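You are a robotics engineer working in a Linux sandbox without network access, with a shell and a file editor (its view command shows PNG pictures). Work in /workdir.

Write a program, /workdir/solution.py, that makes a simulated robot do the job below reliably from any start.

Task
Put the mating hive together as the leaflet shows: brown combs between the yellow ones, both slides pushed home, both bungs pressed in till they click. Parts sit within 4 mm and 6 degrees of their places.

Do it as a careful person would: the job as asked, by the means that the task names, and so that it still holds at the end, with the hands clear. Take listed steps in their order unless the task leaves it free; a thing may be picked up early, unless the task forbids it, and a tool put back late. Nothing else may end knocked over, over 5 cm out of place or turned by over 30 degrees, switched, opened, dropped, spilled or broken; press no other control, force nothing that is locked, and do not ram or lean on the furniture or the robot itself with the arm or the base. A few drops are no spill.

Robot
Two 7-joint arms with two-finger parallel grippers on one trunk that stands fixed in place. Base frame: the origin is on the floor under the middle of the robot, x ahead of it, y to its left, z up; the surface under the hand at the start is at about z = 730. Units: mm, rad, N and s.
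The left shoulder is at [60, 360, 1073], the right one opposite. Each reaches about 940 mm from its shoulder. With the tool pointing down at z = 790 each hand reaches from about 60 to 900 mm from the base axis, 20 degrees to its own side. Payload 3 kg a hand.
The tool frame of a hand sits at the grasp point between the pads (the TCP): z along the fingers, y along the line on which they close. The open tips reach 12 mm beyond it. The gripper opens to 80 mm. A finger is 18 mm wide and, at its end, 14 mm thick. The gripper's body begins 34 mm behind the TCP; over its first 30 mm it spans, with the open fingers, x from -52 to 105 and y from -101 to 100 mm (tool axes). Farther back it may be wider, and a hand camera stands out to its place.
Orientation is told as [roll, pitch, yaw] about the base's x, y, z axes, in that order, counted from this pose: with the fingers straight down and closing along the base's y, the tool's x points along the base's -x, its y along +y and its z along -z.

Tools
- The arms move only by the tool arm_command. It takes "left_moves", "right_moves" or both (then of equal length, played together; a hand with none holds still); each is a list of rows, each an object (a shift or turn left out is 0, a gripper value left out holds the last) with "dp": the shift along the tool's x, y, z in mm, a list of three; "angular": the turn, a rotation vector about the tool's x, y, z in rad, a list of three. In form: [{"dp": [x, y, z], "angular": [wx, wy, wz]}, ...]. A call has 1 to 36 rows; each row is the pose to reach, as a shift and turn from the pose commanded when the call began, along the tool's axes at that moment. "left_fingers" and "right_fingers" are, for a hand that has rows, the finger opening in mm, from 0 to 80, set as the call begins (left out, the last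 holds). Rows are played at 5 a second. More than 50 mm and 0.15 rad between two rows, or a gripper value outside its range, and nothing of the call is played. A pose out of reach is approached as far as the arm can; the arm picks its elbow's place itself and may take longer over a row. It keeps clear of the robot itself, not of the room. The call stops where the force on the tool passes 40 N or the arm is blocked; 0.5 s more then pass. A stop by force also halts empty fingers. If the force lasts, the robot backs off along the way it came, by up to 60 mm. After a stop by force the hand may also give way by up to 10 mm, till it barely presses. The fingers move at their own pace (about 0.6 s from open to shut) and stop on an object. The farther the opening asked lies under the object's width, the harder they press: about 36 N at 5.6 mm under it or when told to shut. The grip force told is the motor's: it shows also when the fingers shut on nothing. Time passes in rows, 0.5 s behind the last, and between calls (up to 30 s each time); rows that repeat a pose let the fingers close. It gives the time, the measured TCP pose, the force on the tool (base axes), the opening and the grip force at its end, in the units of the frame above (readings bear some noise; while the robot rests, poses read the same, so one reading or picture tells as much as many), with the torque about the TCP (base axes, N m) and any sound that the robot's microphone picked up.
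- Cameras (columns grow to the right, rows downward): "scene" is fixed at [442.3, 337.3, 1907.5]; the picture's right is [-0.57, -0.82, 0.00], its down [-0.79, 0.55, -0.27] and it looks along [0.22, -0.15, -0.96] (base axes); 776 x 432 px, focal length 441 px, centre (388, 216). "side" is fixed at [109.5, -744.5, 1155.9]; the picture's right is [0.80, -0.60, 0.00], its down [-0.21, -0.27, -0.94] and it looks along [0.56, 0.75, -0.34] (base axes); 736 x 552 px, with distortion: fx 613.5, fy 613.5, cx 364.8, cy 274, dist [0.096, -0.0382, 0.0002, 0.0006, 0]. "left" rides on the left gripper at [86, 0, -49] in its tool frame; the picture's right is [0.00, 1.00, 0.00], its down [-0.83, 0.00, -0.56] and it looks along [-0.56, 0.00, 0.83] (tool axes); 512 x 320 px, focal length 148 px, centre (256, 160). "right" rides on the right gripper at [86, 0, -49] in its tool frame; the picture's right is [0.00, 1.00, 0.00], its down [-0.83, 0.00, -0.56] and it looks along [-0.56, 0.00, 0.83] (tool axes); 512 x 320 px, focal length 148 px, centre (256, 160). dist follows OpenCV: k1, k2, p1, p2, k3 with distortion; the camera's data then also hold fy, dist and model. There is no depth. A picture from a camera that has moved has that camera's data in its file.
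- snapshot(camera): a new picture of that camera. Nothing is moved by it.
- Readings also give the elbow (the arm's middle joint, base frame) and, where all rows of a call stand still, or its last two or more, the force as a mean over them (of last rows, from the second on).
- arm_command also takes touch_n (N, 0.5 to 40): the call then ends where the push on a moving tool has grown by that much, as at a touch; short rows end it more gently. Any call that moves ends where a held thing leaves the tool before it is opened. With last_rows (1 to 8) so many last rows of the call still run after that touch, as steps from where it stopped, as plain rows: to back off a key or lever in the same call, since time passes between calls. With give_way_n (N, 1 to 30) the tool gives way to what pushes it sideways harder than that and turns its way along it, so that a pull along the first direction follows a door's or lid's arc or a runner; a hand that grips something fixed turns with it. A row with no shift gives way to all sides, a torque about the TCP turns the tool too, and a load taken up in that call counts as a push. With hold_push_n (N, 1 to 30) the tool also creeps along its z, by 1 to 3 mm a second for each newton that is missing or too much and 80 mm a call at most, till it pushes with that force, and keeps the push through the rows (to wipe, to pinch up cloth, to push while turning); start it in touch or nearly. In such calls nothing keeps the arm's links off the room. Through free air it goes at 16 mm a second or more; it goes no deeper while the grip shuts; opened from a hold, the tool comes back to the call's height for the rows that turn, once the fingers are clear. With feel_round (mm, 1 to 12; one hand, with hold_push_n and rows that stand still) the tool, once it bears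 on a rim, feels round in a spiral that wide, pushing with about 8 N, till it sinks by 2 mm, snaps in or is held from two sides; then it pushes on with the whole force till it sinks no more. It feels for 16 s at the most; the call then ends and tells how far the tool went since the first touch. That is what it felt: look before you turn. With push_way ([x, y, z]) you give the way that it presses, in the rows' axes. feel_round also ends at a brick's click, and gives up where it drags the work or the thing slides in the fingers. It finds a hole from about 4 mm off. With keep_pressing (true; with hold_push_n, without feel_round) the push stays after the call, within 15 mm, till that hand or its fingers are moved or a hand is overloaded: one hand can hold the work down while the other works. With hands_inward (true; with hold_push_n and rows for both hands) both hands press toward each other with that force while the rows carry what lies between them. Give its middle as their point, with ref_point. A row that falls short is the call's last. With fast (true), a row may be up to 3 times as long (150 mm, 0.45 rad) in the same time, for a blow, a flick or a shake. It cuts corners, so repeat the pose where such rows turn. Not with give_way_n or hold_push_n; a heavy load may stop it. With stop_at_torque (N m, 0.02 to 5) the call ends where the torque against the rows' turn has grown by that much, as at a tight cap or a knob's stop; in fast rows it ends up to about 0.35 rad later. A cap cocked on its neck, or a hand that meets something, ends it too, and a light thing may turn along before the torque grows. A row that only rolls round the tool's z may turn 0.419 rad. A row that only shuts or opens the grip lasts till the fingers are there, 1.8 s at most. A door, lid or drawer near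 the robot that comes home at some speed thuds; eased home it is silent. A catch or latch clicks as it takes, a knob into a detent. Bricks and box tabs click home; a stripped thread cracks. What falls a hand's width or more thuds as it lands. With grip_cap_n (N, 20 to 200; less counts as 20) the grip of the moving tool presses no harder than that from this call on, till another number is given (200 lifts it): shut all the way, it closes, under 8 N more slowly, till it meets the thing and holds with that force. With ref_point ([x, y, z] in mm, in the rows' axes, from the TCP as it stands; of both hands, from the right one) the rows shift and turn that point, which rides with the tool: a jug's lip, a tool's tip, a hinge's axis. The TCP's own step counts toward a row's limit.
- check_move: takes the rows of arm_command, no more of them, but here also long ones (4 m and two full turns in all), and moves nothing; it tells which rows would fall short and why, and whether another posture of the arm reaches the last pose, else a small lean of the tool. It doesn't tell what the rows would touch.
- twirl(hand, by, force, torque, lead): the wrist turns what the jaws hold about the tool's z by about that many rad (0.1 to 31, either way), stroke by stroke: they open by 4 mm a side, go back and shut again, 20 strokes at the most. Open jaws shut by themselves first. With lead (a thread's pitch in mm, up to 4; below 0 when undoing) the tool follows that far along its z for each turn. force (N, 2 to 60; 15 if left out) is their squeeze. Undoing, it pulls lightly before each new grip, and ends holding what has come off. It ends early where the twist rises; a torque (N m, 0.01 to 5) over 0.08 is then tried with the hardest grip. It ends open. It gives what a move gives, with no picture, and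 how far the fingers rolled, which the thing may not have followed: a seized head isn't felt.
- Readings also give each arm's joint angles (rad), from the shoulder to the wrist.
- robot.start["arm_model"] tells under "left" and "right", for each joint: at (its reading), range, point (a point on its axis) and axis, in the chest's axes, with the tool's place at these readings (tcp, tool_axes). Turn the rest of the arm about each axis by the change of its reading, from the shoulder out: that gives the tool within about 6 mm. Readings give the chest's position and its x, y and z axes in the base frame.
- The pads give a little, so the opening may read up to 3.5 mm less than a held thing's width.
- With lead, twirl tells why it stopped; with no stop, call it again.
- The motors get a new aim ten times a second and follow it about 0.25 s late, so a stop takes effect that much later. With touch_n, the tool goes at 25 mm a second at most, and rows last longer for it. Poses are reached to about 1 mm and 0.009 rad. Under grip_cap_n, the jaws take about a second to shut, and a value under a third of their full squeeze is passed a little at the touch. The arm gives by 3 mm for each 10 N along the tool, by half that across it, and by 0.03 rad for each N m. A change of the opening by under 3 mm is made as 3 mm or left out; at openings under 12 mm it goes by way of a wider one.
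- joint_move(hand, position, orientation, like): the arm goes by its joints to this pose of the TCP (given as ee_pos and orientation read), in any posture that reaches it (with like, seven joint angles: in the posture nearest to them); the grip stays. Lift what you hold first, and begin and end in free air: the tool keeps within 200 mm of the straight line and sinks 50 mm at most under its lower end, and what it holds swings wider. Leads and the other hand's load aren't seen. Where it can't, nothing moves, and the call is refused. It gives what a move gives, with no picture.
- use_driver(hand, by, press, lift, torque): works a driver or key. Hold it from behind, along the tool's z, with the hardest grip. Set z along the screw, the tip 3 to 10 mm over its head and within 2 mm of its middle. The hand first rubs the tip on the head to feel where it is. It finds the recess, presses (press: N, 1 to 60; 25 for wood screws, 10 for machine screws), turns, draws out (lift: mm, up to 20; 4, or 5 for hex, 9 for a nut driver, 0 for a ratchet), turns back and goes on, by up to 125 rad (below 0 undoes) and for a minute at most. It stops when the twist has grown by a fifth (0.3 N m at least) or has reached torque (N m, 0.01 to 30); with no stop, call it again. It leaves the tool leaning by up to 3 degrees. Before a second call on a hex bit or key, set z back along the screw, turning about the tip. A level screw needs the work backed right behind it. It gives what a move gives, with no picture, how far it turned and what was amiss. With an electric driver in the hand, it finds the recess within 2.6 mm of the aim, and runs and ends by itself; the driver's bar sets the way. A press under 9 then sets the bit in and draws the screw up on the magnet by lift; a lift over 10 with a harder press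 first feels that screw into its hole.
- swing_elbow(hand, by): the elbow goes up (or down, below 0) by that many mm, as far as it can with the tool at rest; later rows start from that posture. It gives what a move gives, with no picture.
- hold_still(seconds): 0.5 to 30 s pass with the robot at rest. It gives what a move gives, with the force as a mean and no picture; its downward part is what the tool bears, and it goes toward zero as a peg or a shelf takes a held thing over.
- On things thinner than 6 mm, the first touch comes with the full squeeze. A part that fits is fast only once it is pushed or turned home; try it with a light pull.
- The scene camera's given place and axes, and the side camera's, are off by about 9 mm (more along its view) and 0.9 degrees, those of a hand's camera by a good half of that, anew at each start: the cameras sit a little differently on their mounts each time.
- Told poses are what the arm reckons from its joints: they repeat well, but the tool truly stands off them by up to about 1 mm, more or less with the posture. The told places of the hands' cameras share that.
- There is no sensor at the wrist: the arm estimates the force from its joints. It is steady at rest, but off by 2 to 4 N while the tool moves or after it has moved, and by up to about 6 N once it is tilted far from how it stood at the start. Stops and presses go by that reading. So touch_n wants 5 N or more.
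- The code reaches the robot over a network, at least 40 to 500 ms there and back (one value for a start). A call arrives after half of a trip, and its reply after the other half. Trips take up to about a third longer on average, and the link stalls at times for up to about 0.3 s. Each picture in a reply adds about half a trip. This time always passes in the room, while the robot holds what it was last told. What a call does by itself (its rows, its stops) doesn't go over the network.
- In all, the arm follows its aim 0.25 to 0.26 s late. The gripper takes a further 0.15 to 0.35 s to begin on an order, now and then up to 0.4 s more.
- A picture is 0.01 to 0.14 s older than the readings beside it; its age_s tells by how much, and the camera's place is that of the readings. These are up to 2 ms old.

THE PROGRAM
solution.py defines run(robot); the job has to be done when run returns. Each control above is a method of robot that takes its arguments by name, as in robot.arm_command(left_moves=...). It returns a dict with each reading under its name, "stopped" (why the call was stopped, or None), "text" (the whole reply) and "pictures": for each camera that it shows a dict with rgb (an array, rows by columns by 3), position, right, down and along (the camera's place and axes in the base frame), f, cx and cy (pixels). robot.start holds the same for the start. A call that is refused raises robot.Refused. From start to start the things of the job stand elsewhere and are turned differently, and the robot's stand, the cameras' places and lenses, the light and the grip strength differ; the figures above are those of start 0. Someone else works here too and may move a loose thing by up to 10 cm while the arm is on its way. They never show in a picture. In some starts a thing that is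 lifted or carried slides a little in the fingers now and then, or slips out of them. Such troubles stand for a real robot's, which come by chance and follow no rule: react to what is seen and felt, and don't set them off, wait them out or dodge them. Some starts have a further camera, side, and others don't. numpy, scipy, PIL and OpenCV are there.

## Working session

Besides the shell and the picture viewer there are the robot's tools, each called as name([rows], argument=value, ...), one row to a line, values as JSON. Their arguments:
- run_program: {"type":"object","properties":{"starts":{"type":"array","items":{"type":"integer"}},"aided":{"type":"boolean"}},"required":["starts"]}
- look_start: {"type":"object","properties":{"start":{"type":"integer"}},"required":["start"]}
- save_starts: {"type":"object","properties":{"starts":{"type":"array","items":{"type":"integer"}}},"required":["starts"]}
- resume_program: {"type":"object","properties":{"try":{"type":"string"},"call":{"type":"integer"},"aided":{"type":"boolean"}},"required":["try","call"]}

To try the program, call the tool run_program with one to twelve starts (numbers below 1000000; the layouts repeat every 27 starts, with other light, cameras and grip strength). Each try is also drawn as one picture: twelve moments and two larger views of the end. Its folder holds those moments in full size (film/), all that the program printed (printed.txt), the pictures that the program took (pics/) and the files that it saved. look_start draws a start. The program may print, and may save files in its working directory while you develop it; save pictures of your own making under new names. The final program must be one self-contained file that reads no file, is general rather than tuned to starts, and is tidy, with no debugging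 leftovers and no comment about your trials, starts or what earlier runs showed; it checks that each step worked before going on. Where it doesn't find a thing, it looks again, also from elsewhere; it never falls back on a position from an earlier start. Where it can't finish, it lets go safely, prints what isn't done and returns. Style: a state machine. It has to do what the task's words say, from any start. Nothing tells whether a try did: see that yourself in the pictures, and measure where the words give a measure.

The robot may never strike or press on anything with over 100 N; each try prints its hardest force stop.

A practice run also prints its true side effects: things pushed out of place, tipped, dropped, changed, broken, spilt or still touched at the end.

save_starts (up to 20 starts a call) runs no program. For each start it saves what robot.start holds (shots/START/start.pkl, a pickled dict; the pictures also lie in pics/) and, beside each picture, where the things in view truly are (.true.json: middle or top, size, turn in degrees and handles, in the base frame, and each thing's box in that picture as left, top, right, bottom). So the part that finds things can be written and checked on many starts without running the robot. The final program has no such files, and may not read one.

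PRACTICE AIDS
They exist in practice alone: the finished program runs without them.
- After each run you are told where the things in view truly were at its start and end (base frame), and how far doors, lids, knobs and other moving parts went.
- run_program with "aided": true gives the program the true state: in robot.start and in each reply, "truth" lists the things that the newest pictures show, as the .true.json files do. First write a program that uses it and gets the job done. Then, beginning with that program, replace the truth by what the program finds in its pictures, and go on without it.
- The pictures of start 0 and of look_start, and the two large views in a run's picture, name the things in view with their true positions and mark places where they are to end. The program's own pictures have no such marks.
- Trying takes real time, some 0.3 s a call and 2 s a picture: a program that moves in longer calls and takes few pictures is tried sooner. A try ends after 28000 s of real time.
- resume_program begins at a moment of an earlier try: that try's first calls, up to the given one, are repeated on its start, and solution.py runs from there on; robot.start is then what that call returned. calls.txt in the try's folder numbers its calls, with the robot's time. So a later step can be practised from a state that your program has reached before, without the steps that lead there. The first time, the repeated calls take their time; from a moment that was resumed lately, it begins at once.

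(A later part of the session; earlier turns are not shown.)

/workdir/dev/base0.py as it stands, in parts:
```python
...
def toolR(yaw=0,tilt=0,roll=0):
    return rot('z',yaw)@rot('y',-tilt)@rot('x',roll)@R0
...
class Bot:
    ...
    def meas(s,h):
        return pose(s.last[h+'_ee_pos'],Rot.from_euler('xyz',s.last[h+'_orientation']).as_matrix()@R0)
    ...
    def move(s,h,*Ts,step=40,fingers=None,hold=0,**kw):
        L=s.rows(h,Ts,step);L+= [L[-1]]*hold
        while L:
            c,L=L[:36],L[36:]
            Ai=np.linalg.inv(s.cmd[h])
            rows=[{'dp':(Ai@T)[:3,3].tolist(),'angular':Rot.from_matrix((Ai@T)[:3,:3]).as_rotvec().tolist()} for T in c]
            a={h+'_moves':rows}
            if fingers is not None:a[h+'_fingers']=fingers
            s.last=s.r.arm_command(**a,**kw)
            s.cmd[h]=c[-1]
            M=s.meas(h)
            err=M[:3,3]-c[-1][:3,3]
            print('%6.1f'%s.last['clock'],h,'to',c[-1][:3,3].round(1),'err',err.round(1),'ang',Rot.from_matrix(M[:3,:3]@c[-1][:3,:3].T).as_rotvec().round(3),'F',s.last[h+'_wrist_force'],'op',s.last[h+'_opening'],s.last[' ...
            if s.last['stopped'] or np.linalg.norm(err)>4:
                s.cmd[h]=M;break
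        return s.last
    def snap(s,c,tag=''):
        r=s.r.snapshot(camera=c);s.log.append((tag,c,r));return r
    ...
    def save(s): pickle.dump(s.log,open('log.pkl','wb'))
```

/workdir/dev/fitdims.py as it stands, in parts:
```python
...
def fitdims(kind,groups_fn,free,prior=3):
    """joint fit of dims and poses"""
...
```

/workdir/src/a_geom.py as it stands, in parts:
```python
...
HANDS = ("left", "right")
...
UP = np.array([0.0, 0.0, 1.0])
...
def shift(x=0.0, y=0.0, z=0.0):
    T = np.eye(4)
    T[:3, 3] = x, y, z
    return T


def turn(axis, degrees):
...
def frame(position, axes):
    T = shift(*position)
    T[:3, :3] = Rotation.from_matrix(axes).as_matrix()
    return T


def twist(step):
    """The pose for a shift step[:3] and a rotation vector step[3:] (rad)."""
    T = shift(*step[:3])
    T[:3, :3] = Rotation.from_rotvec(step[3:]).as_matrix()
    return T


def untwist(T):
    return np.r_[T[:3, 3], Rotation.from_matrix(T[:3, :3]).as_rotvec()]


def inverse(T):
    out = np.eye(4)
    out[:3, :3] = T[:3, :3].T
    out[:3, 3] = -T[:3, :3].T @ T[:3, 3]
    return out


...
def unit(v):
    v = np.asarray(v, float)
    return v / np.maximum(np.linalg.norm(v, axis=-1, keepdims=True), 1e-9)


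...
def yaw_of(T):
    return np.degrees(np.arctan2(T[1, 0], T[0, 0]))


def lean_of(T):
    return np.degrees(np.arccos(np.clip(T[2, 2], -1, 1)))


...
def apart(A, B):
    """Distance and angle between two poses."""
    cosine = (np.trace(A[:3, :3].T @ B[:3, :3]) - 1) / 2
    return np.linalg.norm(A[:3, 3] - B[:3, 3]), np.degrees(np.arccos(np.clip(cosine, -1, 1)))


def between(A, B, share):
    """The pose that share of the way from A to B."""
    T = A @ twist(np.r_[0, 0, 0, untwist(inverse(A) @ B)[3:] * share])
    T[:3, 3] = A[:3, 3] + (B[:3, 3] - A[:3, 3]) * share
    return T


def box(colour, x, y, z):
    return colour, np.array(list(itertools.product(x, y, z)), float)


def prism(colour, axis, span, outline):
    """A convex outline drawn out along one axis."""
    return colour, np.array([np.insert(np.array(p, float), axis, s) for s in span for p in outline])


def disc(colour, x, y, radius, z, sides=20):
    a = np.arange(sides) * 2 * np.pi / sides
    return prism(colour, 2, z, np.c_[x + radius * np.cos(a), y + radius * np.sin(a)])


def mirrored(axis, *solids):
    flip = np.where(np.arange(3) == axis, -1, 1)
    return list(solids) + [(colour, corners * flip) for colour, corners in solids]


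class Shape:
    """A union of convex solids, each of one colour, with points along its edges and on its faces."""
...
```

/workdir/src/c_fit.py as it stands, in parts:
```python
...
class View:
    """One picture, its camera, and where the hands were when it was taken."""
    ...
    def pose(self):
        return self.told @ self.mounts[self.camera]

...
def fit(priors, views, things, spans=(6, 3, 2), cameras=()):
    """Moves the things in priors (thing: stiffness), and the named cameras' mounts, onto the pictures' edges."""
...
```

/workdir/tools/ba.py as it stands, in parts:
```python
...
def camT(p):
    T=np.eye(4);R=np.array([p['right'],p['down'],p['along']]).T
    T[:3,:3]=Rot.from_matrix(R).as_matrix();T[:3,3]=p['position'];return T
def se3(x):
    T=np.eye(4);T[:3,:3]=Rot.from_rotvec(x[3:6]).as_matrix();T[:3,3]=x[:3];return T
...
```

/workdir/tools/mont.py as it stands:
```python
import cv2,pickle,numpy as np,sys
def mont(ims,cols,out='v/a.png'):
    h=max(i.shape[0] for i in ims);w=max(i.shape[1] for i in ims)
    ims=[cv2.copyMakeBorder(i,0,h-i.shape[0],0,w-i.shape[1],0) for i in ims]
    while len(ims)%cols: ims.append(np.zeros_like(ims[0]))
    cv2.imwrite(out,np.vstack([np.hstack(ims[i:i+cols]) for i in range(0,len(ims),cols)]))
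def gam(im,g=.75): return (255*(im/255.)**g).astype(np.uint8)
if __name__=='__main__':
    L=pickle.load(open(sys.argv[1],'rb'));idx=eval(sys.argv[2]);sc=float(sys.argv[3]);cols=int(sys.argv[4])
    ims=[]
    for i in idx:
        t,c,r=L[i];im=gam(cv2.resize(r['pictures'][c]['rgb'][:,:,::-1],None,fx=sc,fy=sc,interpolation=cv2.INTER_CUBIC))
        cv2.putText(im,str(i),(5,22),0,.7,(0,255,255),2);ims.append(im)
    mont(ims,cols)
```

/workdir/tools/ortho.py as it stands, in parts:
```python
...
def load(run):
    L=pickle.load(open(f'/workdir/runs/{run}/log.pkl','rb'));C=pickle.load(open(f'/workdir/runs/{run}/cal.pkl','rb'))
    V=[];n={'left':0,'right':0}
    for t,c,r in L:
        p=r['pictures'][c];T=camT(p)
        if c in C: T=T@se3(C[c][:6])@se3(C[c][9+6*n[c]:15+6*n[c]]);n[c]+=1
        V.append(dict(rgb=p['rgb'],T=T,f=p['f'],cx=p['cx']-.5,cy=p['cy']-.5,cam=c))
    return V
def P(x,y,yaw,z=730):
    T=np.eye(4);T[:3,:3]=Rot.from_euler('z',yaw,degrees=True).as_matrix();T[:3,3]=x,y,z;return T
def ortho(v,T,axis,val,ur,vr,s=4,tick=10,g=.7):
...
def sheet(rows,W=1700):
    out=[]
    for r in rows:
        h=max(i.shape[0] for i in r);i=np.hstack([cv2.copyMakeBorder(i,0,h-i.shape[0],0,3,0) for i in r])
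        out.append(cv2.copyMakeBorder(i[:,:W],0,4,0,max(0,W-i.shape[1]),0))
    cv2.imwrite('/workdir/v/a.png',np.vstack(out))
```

View /workdir/v/a.png

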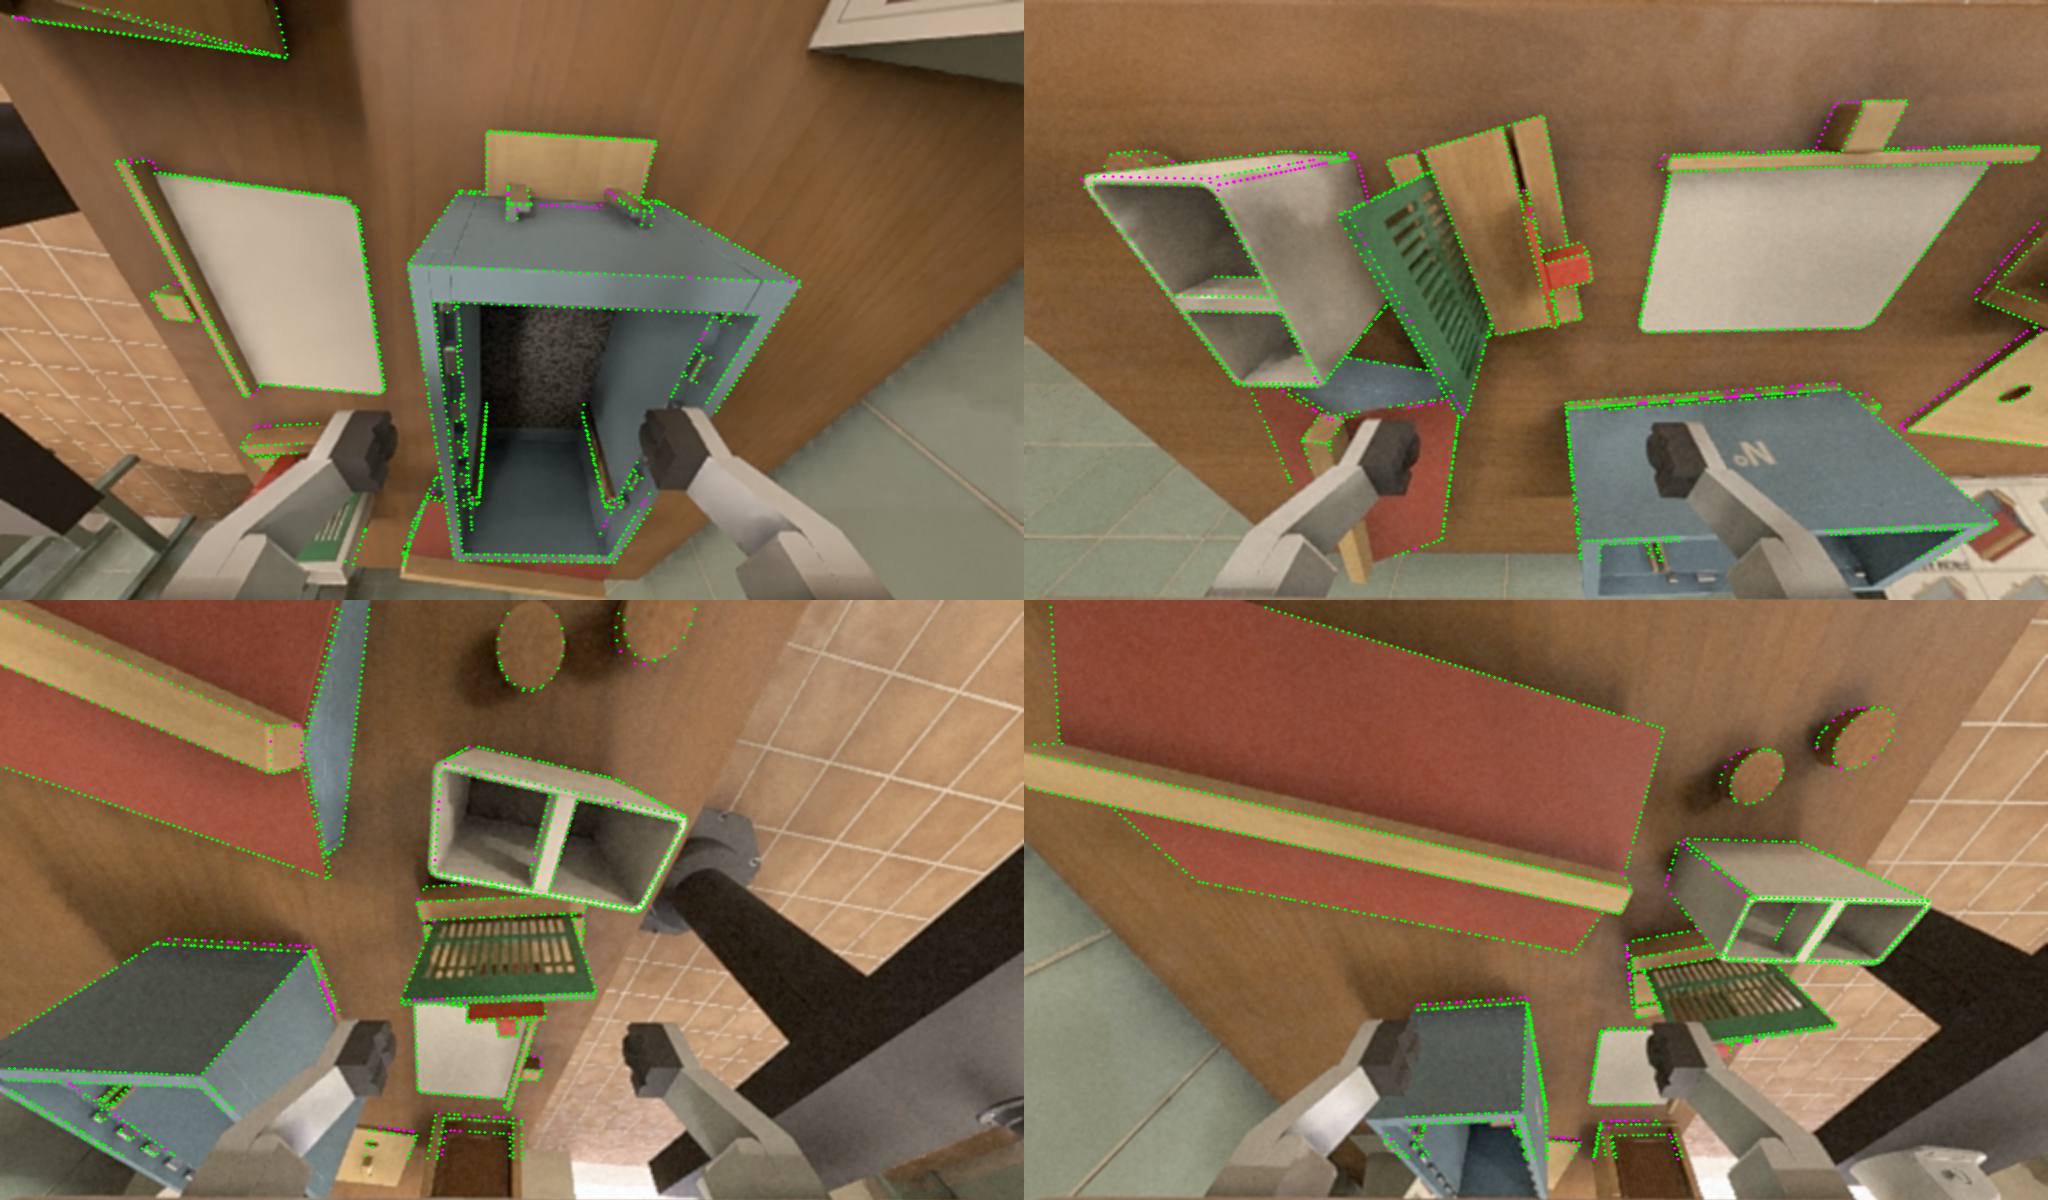

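```bash
cd /workdir
cat > dev/e3.py <<'EOF'
def run(robot):
    b=Bot(robot)
    def probe(yaw,tilt,roll,p=(770,640),z0=850,f=0):
        R=toolR(yaw,tilt,roll)
        b.move('left',pose([*p,900],R),pose([*p,z0],R),fingers=f)
        r=b.move('left',pose([*p,725],R),touch_n=7,step=8)
        M=b.meas('left')
        print('PROBE',yaw,tilt,roll,'dir',(-M[2,:3]).round(2),'support',round(M[2,3]-730,1),r['left_torque'],r['left_wrist_force'])
        b.move('left',pose([*p,900],R))
    b.move('left',pose([600,560,1000],toolR()))
    probe(0,0,0,z0=760);probe(0,20,0,z0=770)
    probe(0,32,0,z0=780);probe(0,45,0,z0=800);probe(0,65,0,z0=830)
    probe(0,0,25,z0=775);probe(0,0,45,z0=800)
    b.move('left',pose([770,640,900],toolR(-90,0,0)))
    b.move('left',pose([770,640,900],toolR(-179,0,0)))
    probe(-180,-50,0,z0=770);probe(-180,-65,0,z0=790);probe(-180,-75,0,z0=800)
    b.move('left',pose([650,300,1000],toolR(-90,0,0)),pose([600,100,1000],toolR(0,0,0)),fingers=80)
    b.move('right',pose([600,-250,1000],toolR(0,0,0)),pose([600,-100,1060],toolR(90,56,0)));b.snap('right')
    b.move('left',pose([600,130,1000],toolR(-90,0,0)));b.snap('right')
    b.save()
EOF
cat dev/base0.py dev/e3.py | sed "s/^            print('%6.1f'/            if s.last['stopped'] or np.linalg.norm(err)>2: print('%6.1f'/" > solution.py
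```

```text
(no output)
```

run_program(starts=[0])

```text
start 0: the program ran to its end; ended at 83 s after 38 calls; force stops 0; side effects: none; picture: runs/005_start0/film.png
truly, at the start (base frame, mm): hive body middle [847.0, 42.0, 792.0], turned -81.0 degrees; floor slide middle [630.0, 35.0, 740.0], turned -88.0 degrees; entrance slide middle [623.0, -138.0, 772.0], turned -76.0 degrees; queen grid middle [639.0, -200.0, 788.0], turned -76.0 degrees; syrup feeder middle [630.0, -287.0, 779.0], turned -91.0 degrees; foundation frame middle [607.0, 262.0, 794.0], turned -87.0 degrees; comb frame middle [601.0, 382.0, 794.0], turned -87.0 degrees; comb frame middle [605.0, 302.0, 794.0], turned -87.0 degrees; comb frame middle [609.0, 222.0, 794.0], turned -87.0 degrees; foundation frame middle [603.0, 342.0, 794.0], turned -87.0 degrees; crown board middle [795.0, 406.0, 743.0], turned -99.0 degrees; hive roof middle [893.0, -335.0, 775.0], turned -13.0 degrees; cork bung middle [594.0, -383.0, 741.0], turned -19.0 degrees; cork bung middle [652.0, -360.0, 741.0], turned -16.0 degrees; slotted block middle [632.0, -174.0, 743.0], turned -76.0 degrees; frame rack middle [605.0, 302.0, 783.0], turned -87.0 degrees
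truly, at the end (base frame, mm): hive body middle [847.0, 42.0, 792.0], turned -81.0 degrees; floor slide middle [630.0, 35.0, 740.0], turned -88.0 degrees; entrance slide middle [623.0, -138.0, 772.0], turned -76.0 degrees; queen grid middle [639.0, -200.0, 788.0], turned -76.0 degrees; syrup feeder middle [630.0, -287.0, 779.0], turned -91.0 degrees; foundation frame middle [606.0, 262.0, 794.0], turned -87.0 degrees; comb frame middle [600.0, 381.0, 794.0], turned -87.0 degrees; comb frame middle [604.0, 301.0, 794.0], turned -87.0 degrees; comb frame middle [608.0, 222.0, 794.0], turned -87.0 degrees; foundation frame middle [602.0, 341.0, 794.0], turned -87.0 degrees; crown board middle [795.0, 406.0, 743.0], turned -99.0 degrees; hive roof middle [893.0, -335.0, 775.0], turned -13.0 degrees; cork bung middle [594.0, -383.0, 741.0], turned -19.0 degrees; cork bung middle [652.0, -360.0, 741.0], turned -16.0 degrees; leaflet middle [1042.0, 472.0, 863.0], turned -87.0 degrees; slotted block middle [632.0, -174.0, 743.0], turned -76.0 degrees
eft to [770. 640. 725.] err [-0.7 -0.3 74.6] ang [ 0.001 -0.006 -0.002] F [4.4, 0.1, 3.2] op 0.0 stopped in row 5 (left hand): the force on the tool changed by as much as was asked; the commanded pose now lies on the row's line, as far along as the tool got []
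PROBE 0 65 0 dir [ 0.91 -0.    0.42] support 69.6 [-0.15, 0.55, 0.1] [4.4, 0.1, 3.2]
  40.3 left to [770. 640. 725.] err [-0.1  0.1 22.1] ang [-0.    -0.002 -0.   ] F [0.3, -0.4, 0.3] op 0.0 stopped in row 5 (left hand): the force on the tool changed by as much as was asked; the commanded pose now lies on the row's line, as far along as the tool got []
PROBE 0 0 25 dir [ 0.   -0.42  0.91] support 17.1 [0.0, 0.06, 0.19] [0.3, -0.4, 0.3]
  46.2 left to [770. 640. 725.] err [ 4.6  3.2 57.2] ang [ 0.002 -0.024  0.009] F [-1.1, -1.3, -1.1] op 0.0 stopped in row 5 (left hand): the arm was blocked (forearm on something outside); the commanded pose is now the measured one []
PROBE 0 0 45 dir [ 0.02 -0.71  0.71] support 52.2 [0.25, 0.02, 0.01] [-1.1, -1.3, -1.1]
  60.5 left to [770. 640. 725.] err [-0.1 -0.5 18.8] ang [-0.001  0.004 -0.005] F [3.3, -0.6, 3.1] op 0.0 stopped in row 5 (left hand): the force on the tool changed by as much as was asked; the commanded pose now lies on the row's line, as far along as the tool got []
PROBE -180 -50 0 dir [-0.76 -0.    0.65] support 13.8 [0.03, 0.41, 0.12] [3.3, -0.6, 3.1]
  67.1 left to [770. 640. 725.] err [ 1.1  1.  57.6] ang [ 0.003 -0.002  0.002] F [3.4, -1.1, 0.3] op 0.0 stopped in row 5 (left hand): the arm was blocked (hand on something outside); the commanded pose is now the measured one []
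PROBE -180 -65 0 dir [-0.91  0.    0.42] support 52.6 [-0.2, 0.34, 0.05] [3.4, -1.1, 0.3]
  71.5 left to [770. 640. 800.] err [ 1.9  1.1 16.5] ang [-0.005  0.001 -0.003] F [3.3, -0.8, 1.3] op 0.0 stopped in row 5 (left hand): the arm was blocked (hand on something outside); the commanded pose is now the measured one []
  73.2 left to [770. 640. 725.] err [ 2.5  1.4 81.2] ang [-0.004 -0.    -0.002] F [3.3, -0.1, 2.2] op 0.0 stopped in row 3 (left hand): the arm was blocked (hand on something outside); the commanded pose is now the measured one []
PROBE -180 -75 0 dir [-0.97 -0.    0.26] support 76.2 [-0.13, 0.38, 0.07] [3.3, -0.1, 2.2]
  76.3 left to [ 600.  100. 1000.] err [168.7 535.8 -98.9] ang [ 1.876 -0.011 -2.491] F [4.2, -0.8, 2.4] op 80.1 None []
  82.5 left to [ 600.  130. 1000.] err [168.4 503.3 -98.2] ang [ 0.983 -1.003 -1.301] F [4.4, 0.3, 1.4] op 80.1 None []
```

```bash
cd /workdir; python3 tools/ba.py runs/004_start0/log.pkl >/dev/null; python3 - <<'EOF'
import sys,glob;sys.path.insert(0,'/workdir/tools')
from ortho import *
run=sorted(glob.glob('runs/*'))[-1]
L=pickle.load(open(run+'/log.pkl','rb'));C=pickle.load(open('runs/004_start0/cal.pkl','rb'))
V=[dict(rgb=r['pictures'][c]['rgb'],T=camT(r['pictures'][c])@se3(C[c][:6]),f=148,cx=255.5,cy=159.5) for t,c,r in L]
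F=np.diag([-1,1,-1,1.])
sheet([[ortho(V[0],P(600,100,0,1000)@F,1,0,(-90,130),(-260,30),s=2),ortho(V[1],P(600,130,-90,1000)@F,0,0,(-130,130),(-260,30),s=2)]],W=1000)
EOF
```

```text
(no output)
```

View /workdir/v/a.png

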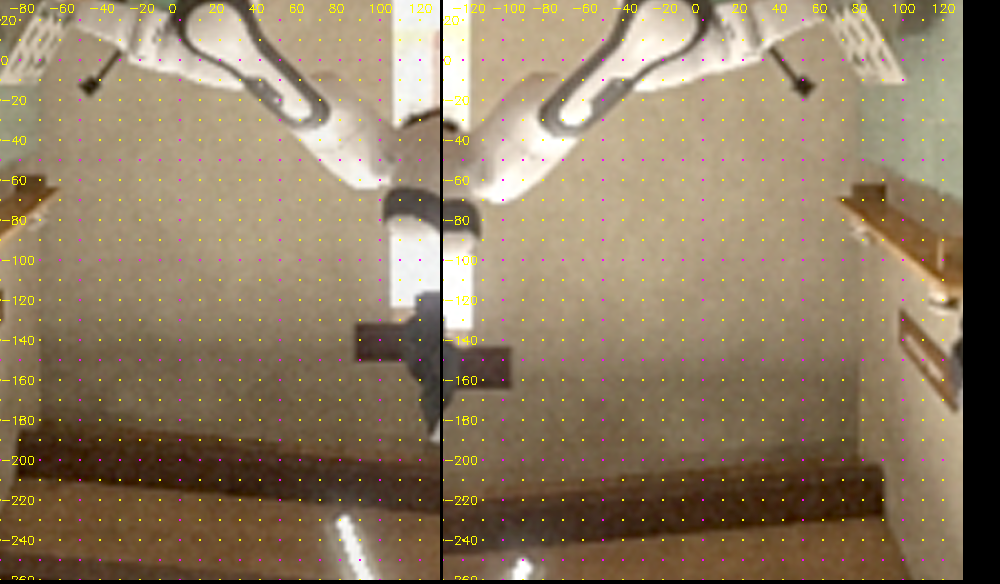

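```bash
cd /workdir && grep PROBE runs/005_start0/printed.txt; ls runs/005_start0/film; python3 - <<'EOF'
import sys,glob,cv2;sys.path.insert(0,'/workdir/tools')
from mont import *
f=sorted(glob.glob('runs/005_start0/film/*'))
ims=[cv2.imread(f[i]) for i in(5,6,8,9)];print(ims[0].shape)
mont([cv2.resize(i,None,fx=600/i.shape[1],fy=600/i.shape[1],interpolation=cv2.INTER_AREA) for i in ims],2)
EOF
```

```text
PROBE 0 0 0 dir [-0. -0.  1.] support 12.6 [-0.02, -0.04, 0.05] [-0.5, -0.7, 1.6]
PROBE 0 20 0 dir [0.34 0.   0.94] support 14.6 [0.07, 0.17, 0.03] [2.0, 0.3, 1.2]
PROBE 0 32 0 dir [0.53 0.   0.85] support 14.9 [-0.08, 0.11, 0.06] [0.9, 0.2, 1.1]
PROBE 0 45 0 dir [ 0.7  -0.    0.71] support 31.8 [-0.01, 0.26, 0.23] [2.0, -1.1, 2.5]
PROBE 0 65 0 dir [ 0.91 -0.    0.42] support 69.6 [-0.15, 0.55, 0.1] [4.4, 0.1, 3.2]
PROBE 0 0 25 dir [ 0.   -0.42  0.91] support 17.1 [0.0, 0.06, 0.19] [0.3, -0.4, 0.3]
PROBE 0 0 45 dir [ 0.02 -0.71  0.71] support 52.2 [0.25, 0.02, 0.01] [-1.1, -1.3, -1.1]
PROBE -180 -50 0 dir [-0.76 -0.    0.65] support 13.8 [0.03, 0.41, 0.12] [3.3, -0.6, 3.1]
PROBE -180 -65 0 dir [-0.91  0.    0.42] support 52.6 [-0.2, 0.34, 0.05] [3.4, -1.1, 0.3]
PROBE -180 -75 0 dir [-0.97 -0.    0.26] support 76.2 [-0.13, 0.38, 0.07] [3.3, -0.1, 2.2]
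00_0s.png
01_6s.png
02_11s.png
03_24s.png
04_30s.png
05_38s.png
06_44s.png
07_52s.png
08_58s.png
09_72s.png
10_81s.png
11_83s.png
(400, 640, 3)
```

View /workdir/v/a.png

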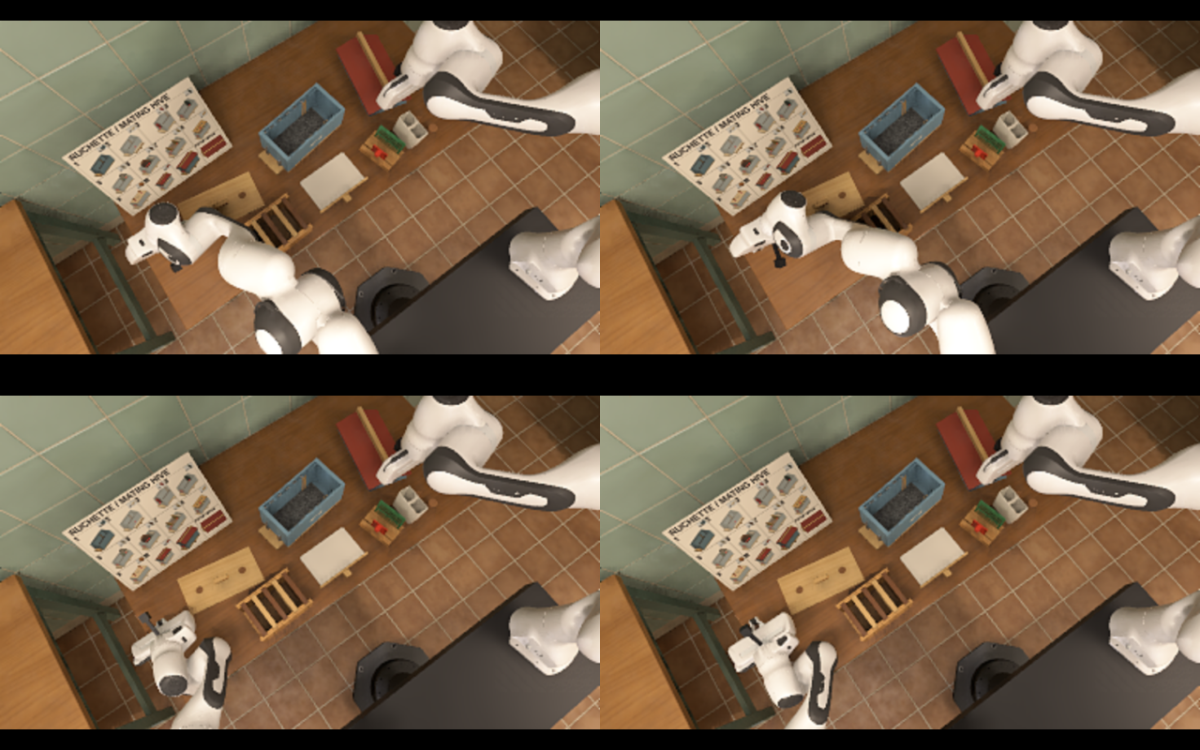

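```bash
cd /workdir
cat > src/b_model.py <<'EOF'

# -------------------------------------------------------------------- models

COLOURS = ["table", "blue", "red", "green", "white", "wood", "brown", "cork", "dark", "metal", "any", "robot"]
ROBOT = COLOURS.index("robot")
# Logarithm of each paint's red, green and blue, counted from the bench's.
TINTS = np.array([[0, 0, 0], [-0.25, 0.45, 1.0], [0.15, -0.4, -0.1], [-0.8, 0.1, 0.2], [0.4, 0.75, 1.15],
                  [0.35, 0.55, 0.6], [-0.1, -0.1, 0.1], [0.15, 0.15, 0.15], [-0.8, -0.6, -0.4]]
                 + [[np.nan] * 3] * 3)

# The body's x runs from the entrance to the feeder; the floor slide goes in from its -y side.
NOTCHES = [-103.5 + 35 * k for k in range(5)]
GROOVE = 62.0
HOLES = (-80.0, 80.0)


def make_shapes():
    teeth = [(-122, NOTCHES[0] - 9.2)] + [(x + 9.2, x + 25.8) for x in NOTCHES[:-1]] + [(NOTCHES[-1] + 9.2, 54)]
    pegs = [(-97.5, -89.3), (89.3, 97.5)] + [(x + 9.3, x + 30.7) for x in (-80, -40, 0, 40)]
    solids = {
        "body": [box("wood", (-136, 136), (-69, 69), (0, 8)), box("wood", (-171.5, -136), (-49.7, 49.7), (0, 16.5)),
                 box("any", (-122, 122), (-55, 55), (13, 17)), box("dark", (-100, 100), (-69.03, -68), (8, 12.8)),
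                 box("dark", (-136.03, -135), (-23, 23), (16.5, 30))]
        + mirrored(0, box("blue", (122, 136), (-69, 69), (8, 125)))
        + mirrored(1, box("blue", (-122, 122), (55, 69), (8, 111)), box("blue", (-122, 122), (62, 69), (111, 125)),
                   box("metal", (-145, -142), (25, 36), (16.5, 69.5)), box("metal", (-142, -136), (31, 36), (16.5, 69.5)),
                   box("wood", (GROOVE - 6, GROOVE - 3), (49, 55), (17, 110)),
                   box("wood", (GROOVE + 3, GROOVE + 6), (49, 55), (17, 110)),
                   *[box("metal", x, (55.6, 62), (111, 117)) for x in teeth]),
        "floor": [prism("white", 2, (0, 3.5), [(-98, 0), (98, 0), (98, 121.5), (92, 127.5), (-92, 127.5), (-98, 121.5)]),
                  box("wood", (-105.5, 105.5), (-7.5, 0), (0, 14.5)), box("wood", (-11.3, 11.3), (-31.3, -7.5), (0, 19.3))],
        "gate": [box("red", (-2, 2), (-29.8, 29.8), (0, 74)), box("red", (-23.6, -2), (-7.6, 7.6), (57, 74))],
        "grid": [box("green", (-1.9, 1.9), (-54, 54), (0, 104))],
        "feeder": [box("white", (-21.4, 21.4), (-4, 4), (80, 98)), box("any", (-22, 22), (-50, 50), (0, 3))]
        + mirrored(0, box("white", (21.4, 23.7), (-49.5, 49.5), (0, 98)))
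        + mirrored(1, prism("white", 2, (0, 98), [(-23.7, 49.5), (23.7, 49.5), (21.5, 51.7), (-21.5, 51.7)])),
        "comb": [box("brown", (-8, 8), (-61, 61), (82, 92)), box("brown", (-7.4, 7.4), (-50, 50), (0, 82))],
        "foundation": [box("wood", (-8, 8), (-61, 61), (82, 92)), box("wood", (-7.4, 7.4), (-50, 50), (0, 82))],
        "crown": [box("wood", (-136, 136), (-69, 69), (0, 6)), box("wood", (-27, 27), (-7.3, 7.3), (6, 25))]
        + [disc("dark", x, 0, 13, (1, 6.03)) for x in HOLES],
        "bung": [disc("cork", 0, 0, 16.8, (9, 22.7)), disc("cork", 0, 0, 11.5, (0, 9))],
        "roof": [box("wood", (-152, 152), (-8.8, 8.8), (66, 89.3)),
                 prism("blue", 0, (-146, 146), [(-78, 0), (78, 0), (78, 34), (0, 66.5), (-78, 34)])]
        + mirrored(1, prism("red", 0, (-152.5, 152.5), [(0, 71), (88.2, 34), (88.2, 30.4), (0, 67.4)])),
        "block": [box("wood", (-44.8, 44.8), (-64.8, 64.8), (0, 6)), box("wood", (-22.2, 22.2), (-64.8, 64.8), (6, 25.7))]
        + mirrored(0, box("wood", (27.8, 44.8), (-64.8, 64.8), (6, 25.7))),
        "rack": [box("wood", (-99.6, 99.6), (-69, 69), (0, 6))]
        + mirrored(1, box("wood", (-99.6, 99.6), (55.3, 69), (6, 100)), box("wood", (-99.6, 99.6), (63, 69), (100, 106.5)),
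                   *[box("wood", x, (55.6, 62), (100, 106)) for x in pegs]),
        "leaflet": [prism("white", 0, (-210, 210), [(0, 2), (125.5, 271), (128, 270), (2.5, 1)])],
    }
    return {kind: Shape(parts) for kind, parts in solids.items()}


SHAPES = make_shapes()
FINGER = Shape([prism("robot", 0, (-9.5, 9.5), [(0, 12), (13, 12), (0, -9), (15, -9)]),
                prism("robot", 0, (-11, 11), [(3, -9), (15, -9), (12, -34), (28, -34)])], 4)
PALM = Shape([prism("robot", 1, (-102, 102), [(-20, -34), (20, -34), (31, -60), (-31, -60), (31, -100), (-31, -100)])], 6)
WRIST = Shape([disc("robot", 0, 0, 50, (-290, -95), 10),
               prism("robot", 1, (-16, 16), [(97, -41), (75, -55), (108, -63), (90, -79)]),
               prism("robot", 1, (-7, 7), [(78, -60), (88, -77), (25, -92), (25, -106)])], 8)
TOOL_DOWN = turn("y", 180)
CAMERA = frame([86, 0, -49], np.array([[0, 1, 0], [-0.828, 0, -0.561], [-0.561, 0, 0.828]]).T)


def hand_bodies(tool, opening, whole=True):
    """The shapes of a hand with their poses; its own camera has no view of the wrist."""
    fingers = [(FINGER, tool @ turn("z", side) @ shift(0, opening / 2, 0)) for side in (0, 180)]
    return fingers + [(PALM, tool)] + [(WRIST, tool)] * whole


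class Thing:
    """A part or a fixture.  Its pose is in the base frame, or in the tool frame of the hand that holds it."""

    def __init__(self, kind, pose):
        self.kind, self.shape, self.pose = kind, SHAPES[kind], pose
        self.hand = None
        self.seat = None
        self.match = self.seen = 0.0

EOF
cat > src/e_arm.py <<'EOF'

# ---------------------------------------------------------------- the arms

SIDE = {"left": 1, "right": -1}
OTHER = {"left": "right", "right": "left"}
UPPER_ARM, FOREARM, WRIST_OFFSET, HAND_LENGTH = 326.6, 392.8, 88.0, 207.0
FULL_STRETCH = 713.0
TWIST_RANGE = (-195.0, 105.0)


class Trouble(Exception):
    """A step didn't go as planned."""


def tool_pose(x, y, z, yaw=0.0, tilt=0.0):
    """Fingers down, turned by yaw, and tilted away from the hand camera's side."""
    return shift(x, y, z) @ turn("z", yaw) @ turn("y", -tilt) @ TOOL_DOWN


class Posture:
    """How an arm with its elbow up reaches a tool pose."""

    def __init__(self, hand, tool):
        self.hand, self.tool = hand, tool
        self.shoulder = np.array([60.0, 360.0 * SIDE[hand], 1073.0])
        z = tool[:3, 2]
        flange = tool[:3, 3] - HAND_LENGTH * z
        forearm = (flange - self.shoulder) * [1, 1, 0]
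        for _ in range(5):
            link = forearm - (forearm @ z) * z
            self.link = link / (np.sqrt(link @ link) + 1e-9)
            self.wrist = flange - WRIST_OFFSET * self.link
            line = self.wrist - self.shoulder
            self.stretch, level = np.sqrt(line @ line), np.hypot(line[0], line[1])
            cosine = (FOREARM ** 2 + self.stretch ** 2 - UPPER_ARM ** 2) / (2 * FOREARM * self.stretch)
            slope = np.arctan2(line[2], level) - np.arccos(min(cosine, 1))
            outward = line * [1, 1, 0] / level
            forearm = outward * np.cos(slope - 0.212) + UP * np.sin(slope - 0.212)
        self.elbow = self.wrist - FOREARM * (outward * np.cos(slope) + UP * np.sin(slope))
        self.bend = np.degrees(np.arccos(np.clip(forearm @ z, -1, 1)))
        lift = outward * -np.sin(slope - 0.212) + UP * np.cos(slope - 0.212)
        self.roll = np.degrees(np.arccos(np.clip(-unit(z - (z @ forearm) * forearm) @ lift, -1, 1)))
        turned = np.degrees(np.arctan2(-self.link @ tool[:3, 1], -self.link @ tool[:3, 0])) * SIDE[hand]
        self.twist = (turned + 225) % 360 - 225

    @property
    def feasible(self):
        return (330 < self.stretch < FULL_STRETCH and 12 < self.bend < 160 and self.roll < 85
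                and TWIST_RANGE[0] < self.twist < TWIST_RANGE[1])

    @property
    def strain(self):
        """Zero for an easy posture, about one next to a limit."""
        excess = [(self.stretch - 680) / 30, (35 - self.bend) / 25, (self.roll - 45) / 40,
                  (self.twist - 80) / 30, (-170 - self.twist) / 30]
        return float((np.maximum(excess, 0) ** 2).sum())

    def balls(self):
        """Centres and radii of balls that cover the wrist and the forearm."""
        flange = self.wrist + WRIST_OFFSET * self.link
        centres = [flange + self.tool[:3, 2] * k for k in (-30, 30, 85)] + list(np.linspace(self.wrist, self.elbow, 6))
        return np.array(centres), np.array([58, 58, 56, 85, 80, 72, 72, 72, 80])

    def twisted(self, twist):
        return self.tool @ turn("z", (self.twist - twist) * SIDE[self.hand])


def within_reach(hand, tool):
    """The pose, drawn in toward the shoulder if it is too far out."""
    for _ in range(2):
        posture = Posture(hand, tool)
        excess = max(posture.stretch - FULL_STRETCH + 2, 0)
        tool = shift(*(unit((posture.shoulder - posture.wrist) * [1, 1, 0]) * excess)) @ tool
    return tool


def sweep(hand, start, end, step=20.0):
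    """Poses from start to end on a straight line, turning the way round that the wrist allows."""
    twists = Posture(hand, start).twist, Posture(hand, end).twist
    axis = np.cross(start[:3, 2], end[:3, 2])
    tip = unit(axis) * np.arctan2(np.linalg.norm(axis), start[:3, 2] @ end[:3, 2])
    count = int(max(apart(start, end)[0] / step, abs(twists[1] - twists[0]) * 4 / step,
                    np.degrees(np.linalg.norm(tip)) * 4 / step)) + 1
    poses = []
    for share in np.arange(1, count) / count:
        tool = twist(np.r_[0, 0, 0, tip * share]) @ start
        tool[:3, 3] = start[:3, 3] + (end[:3, 3] - start[:3, 3]) * share
        poses.append(Posture(hand, within_reach(hand, tool)).twisted(twists[0] + (twists[1] - twists[0]) * share))
    return poses + [end]


def paced(start, poses, pace, spin):
    """Rows along a path of poses: at most pace mm and spin degrees each, eased at both ends."""
    path = [start] + list(poses)
    marks = np.cumsum([0] + [max(d / pace, a / spin, 1e-6) for d, a in map(apart, path, path[1:])])
    count = int(np.ceil(marks[-1] + min(marks[-1], 2.0)))
    speeds = np.minimum(np.minimum(np.arange(1, count + 1), np.arange(count, 0, -1)) / 3, 1)
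    rows = []
    for mark in np.cumsum(speeds) / speeds.sum() * marks[-1]:
        k = min(max(np.searchsorted(marks, mark), 1), len(marks) - 1)
        rows.append(between(path[k - 1], path[k], (mark - marks[k - 1]) / (marks[k] - marks[k - 1])))
    return rows


class Arms:
    """The robot's controls in terms of poses in the base frame."""

    def __init__(self, robot):
        self.robot, self.reply = robot, robot.start
        self.aim = {hand: self.tool(hand) for hand in HANDS}
        self.mounts = {camera: np.eye(4) for camera in HANDS + ("scene",)}

    def tool(self, hand):
        axes = Rotation.from_euler("xyz", self.reply[hand + "_orientation"]).as_matrix()
        return frame(self.reply[hand + "_ee_pos"], axes) @ TOOL_DOWN

    def opening(self, hand):
        return self.reply[hand + "_opening"]

    def force(self, hand):
        return np.array(self.reply[hand + "_wrist_force"])

    def heard(self, word):
        return any(word in line for line in self.reply["text"].splitlines() if "sound" in line or "heard" in line)

    def play(self, hand, rows, fingers=None, **options):
        """Plays rows of poses; gives the reason if the arm stopped on the way."""
        for first in range(0, len(rows), 36):
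            batch = rows[first:first + 36]
            steps = [untwist(inverse(self.aim[hand]) @ row) for row in batch]
            order = {hand + "_moves": [{"dp": s[:3].tolist(), "angular": s[3:].tolist()} for s in steps]}
            if fingers is not None:
                order[hand + "_fingers"] = float(fingers)
            self.reply = self.robot.arm_command(**order, **options)
            tool, stopped = self.tool(hand), self.reply["stopped"]
            if stopped or "hold_push_n" in options or "give_way_n" in options:
                self.aim[hand] = tool
                return stopped
            if apart(tool, batch[-1])[0] > 12 or apart(tool, batch[-1])[1] > 5:
                self.aim[hand] = tool
                return "fell short"
            self.aim[hand] = batch[-1]
        return None

    def move(self, hand, *poses, pace=35.0, spin=6.0, **options):
        rows = paced(self.aim[hand], poses, pace, spin)
        return self.play(hand, rows + rows[-1:], **options)

    def nudge(self, hand, tool, **options):
        """A short move that takes the measured pose, rather than the commanded one, to the given pose."""
        self.aim[hand] = self.tool(hand)
        return self.move(hand, tool, **{"pace": 10.0, "spin": 3.0, **options})

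    def fingers(self, hand, opening, **options):
        self.play(hand, [self.aim[hand]] * 3, fingers=opening, **options)
        return self.opening(hand)

    def snapshot(self, camera):
        picture = self.robot.snapshot(camera=camera)["pictures"][camera]
        return View(camera, picture, self.mounts, {hand: self.tool(hand) for hand in HANDS},
                    {hand: self.opening(hand) for hand in HANDS})

EOF
cat > dev/dbg.py <<'EOF'

LOG=[]
def fmt(T): return '(%.1f %.1f %.1f y%.1f l%.1f)'%(*T[:3,3],yaw_of(T),lean_of(T))
def dump():
    import pickle
    pickle.dump(LOG,open('views.pkl','wb'))
_snap=Arms.snapshot
def snapshot(self,camera):
    v=_snap(self,camera)
    LOG.append(dict(camera=camera,told=v.told,f=v.f,centre=v.centre,tools=v.tools,openings=v.openings,rgb=v.raw,mounts=dict(v.mounts),clock=self.reply['clock'],truth=self.reply.get('truth')))
    return v
Arms.snapshot=snapshot
_vi=View.__init__
def vi(self,camera,picture,*a):
    _vi(self,camera,picture,*a);self.raw=picture['rgb'];self.n=len(LOG)
View.__init__=vi
def say(a,h,tag=''):
    r=a.reply;extra=[l for l in r['text'].splitlines() if not l.startswith(('left_','right_','clock','chest','left j','right j'))]
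    print('%.0f'%r['clock'],tag,h,a.tool(h)[:3,3].round(1),'F',r[h+'_wrist_force'],'T',r[h+'_torque'],'op',r[h+'_opening'],r[h+'_gripper_force'],[e[:150] for e in extra])
EOF
cat > dev/e4.py <<'EOF'
def run(robot):
    a=Arms(robot)
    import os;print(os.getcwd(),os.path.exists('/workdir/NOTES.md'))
    def go(h,T,**k):
        s=a.move(h,*sweep(h,a.aim[h],T),**k);p=Posture(h,T)
        if s:print('GO',s)
    for x,y,z,yaw,t in[(600,300,1080,0,-15),(690,170,1060,-35,-5),(790,300,1050,0,3),(700,400,1050,-90,-15),(690,500,1060,30,-8)]:
        for h in HANDS: go(h,tool_pose(x,y*SIDE[h],z,yaw*SIDE[h],t))
        for h in HANDS:
            a.snapshot(h);p=Posture(h,a.tool(h));print(h,np.degrees(a.reply[h+'_joint angles']).round(),round(p.stretch),round(p.roll),round(p.bend),round(p.twist),(p.elbow-a.reply[h+'_elbow']).round())
    for h in HANDS: go(h,tool_pose(440,400*SIDE[h],1080,0,0))
    a.snapshot('scene');dump()
EOF
cat src/a_geom.py src/b_model.py src/c_fit.py src/e_arm.py dev/dbg.py dev/e4.py > solution.py; time python3 -c "import solution"
```

```text
real	0m0.852s
user	0m0.969s
sys	0m0.129s
```

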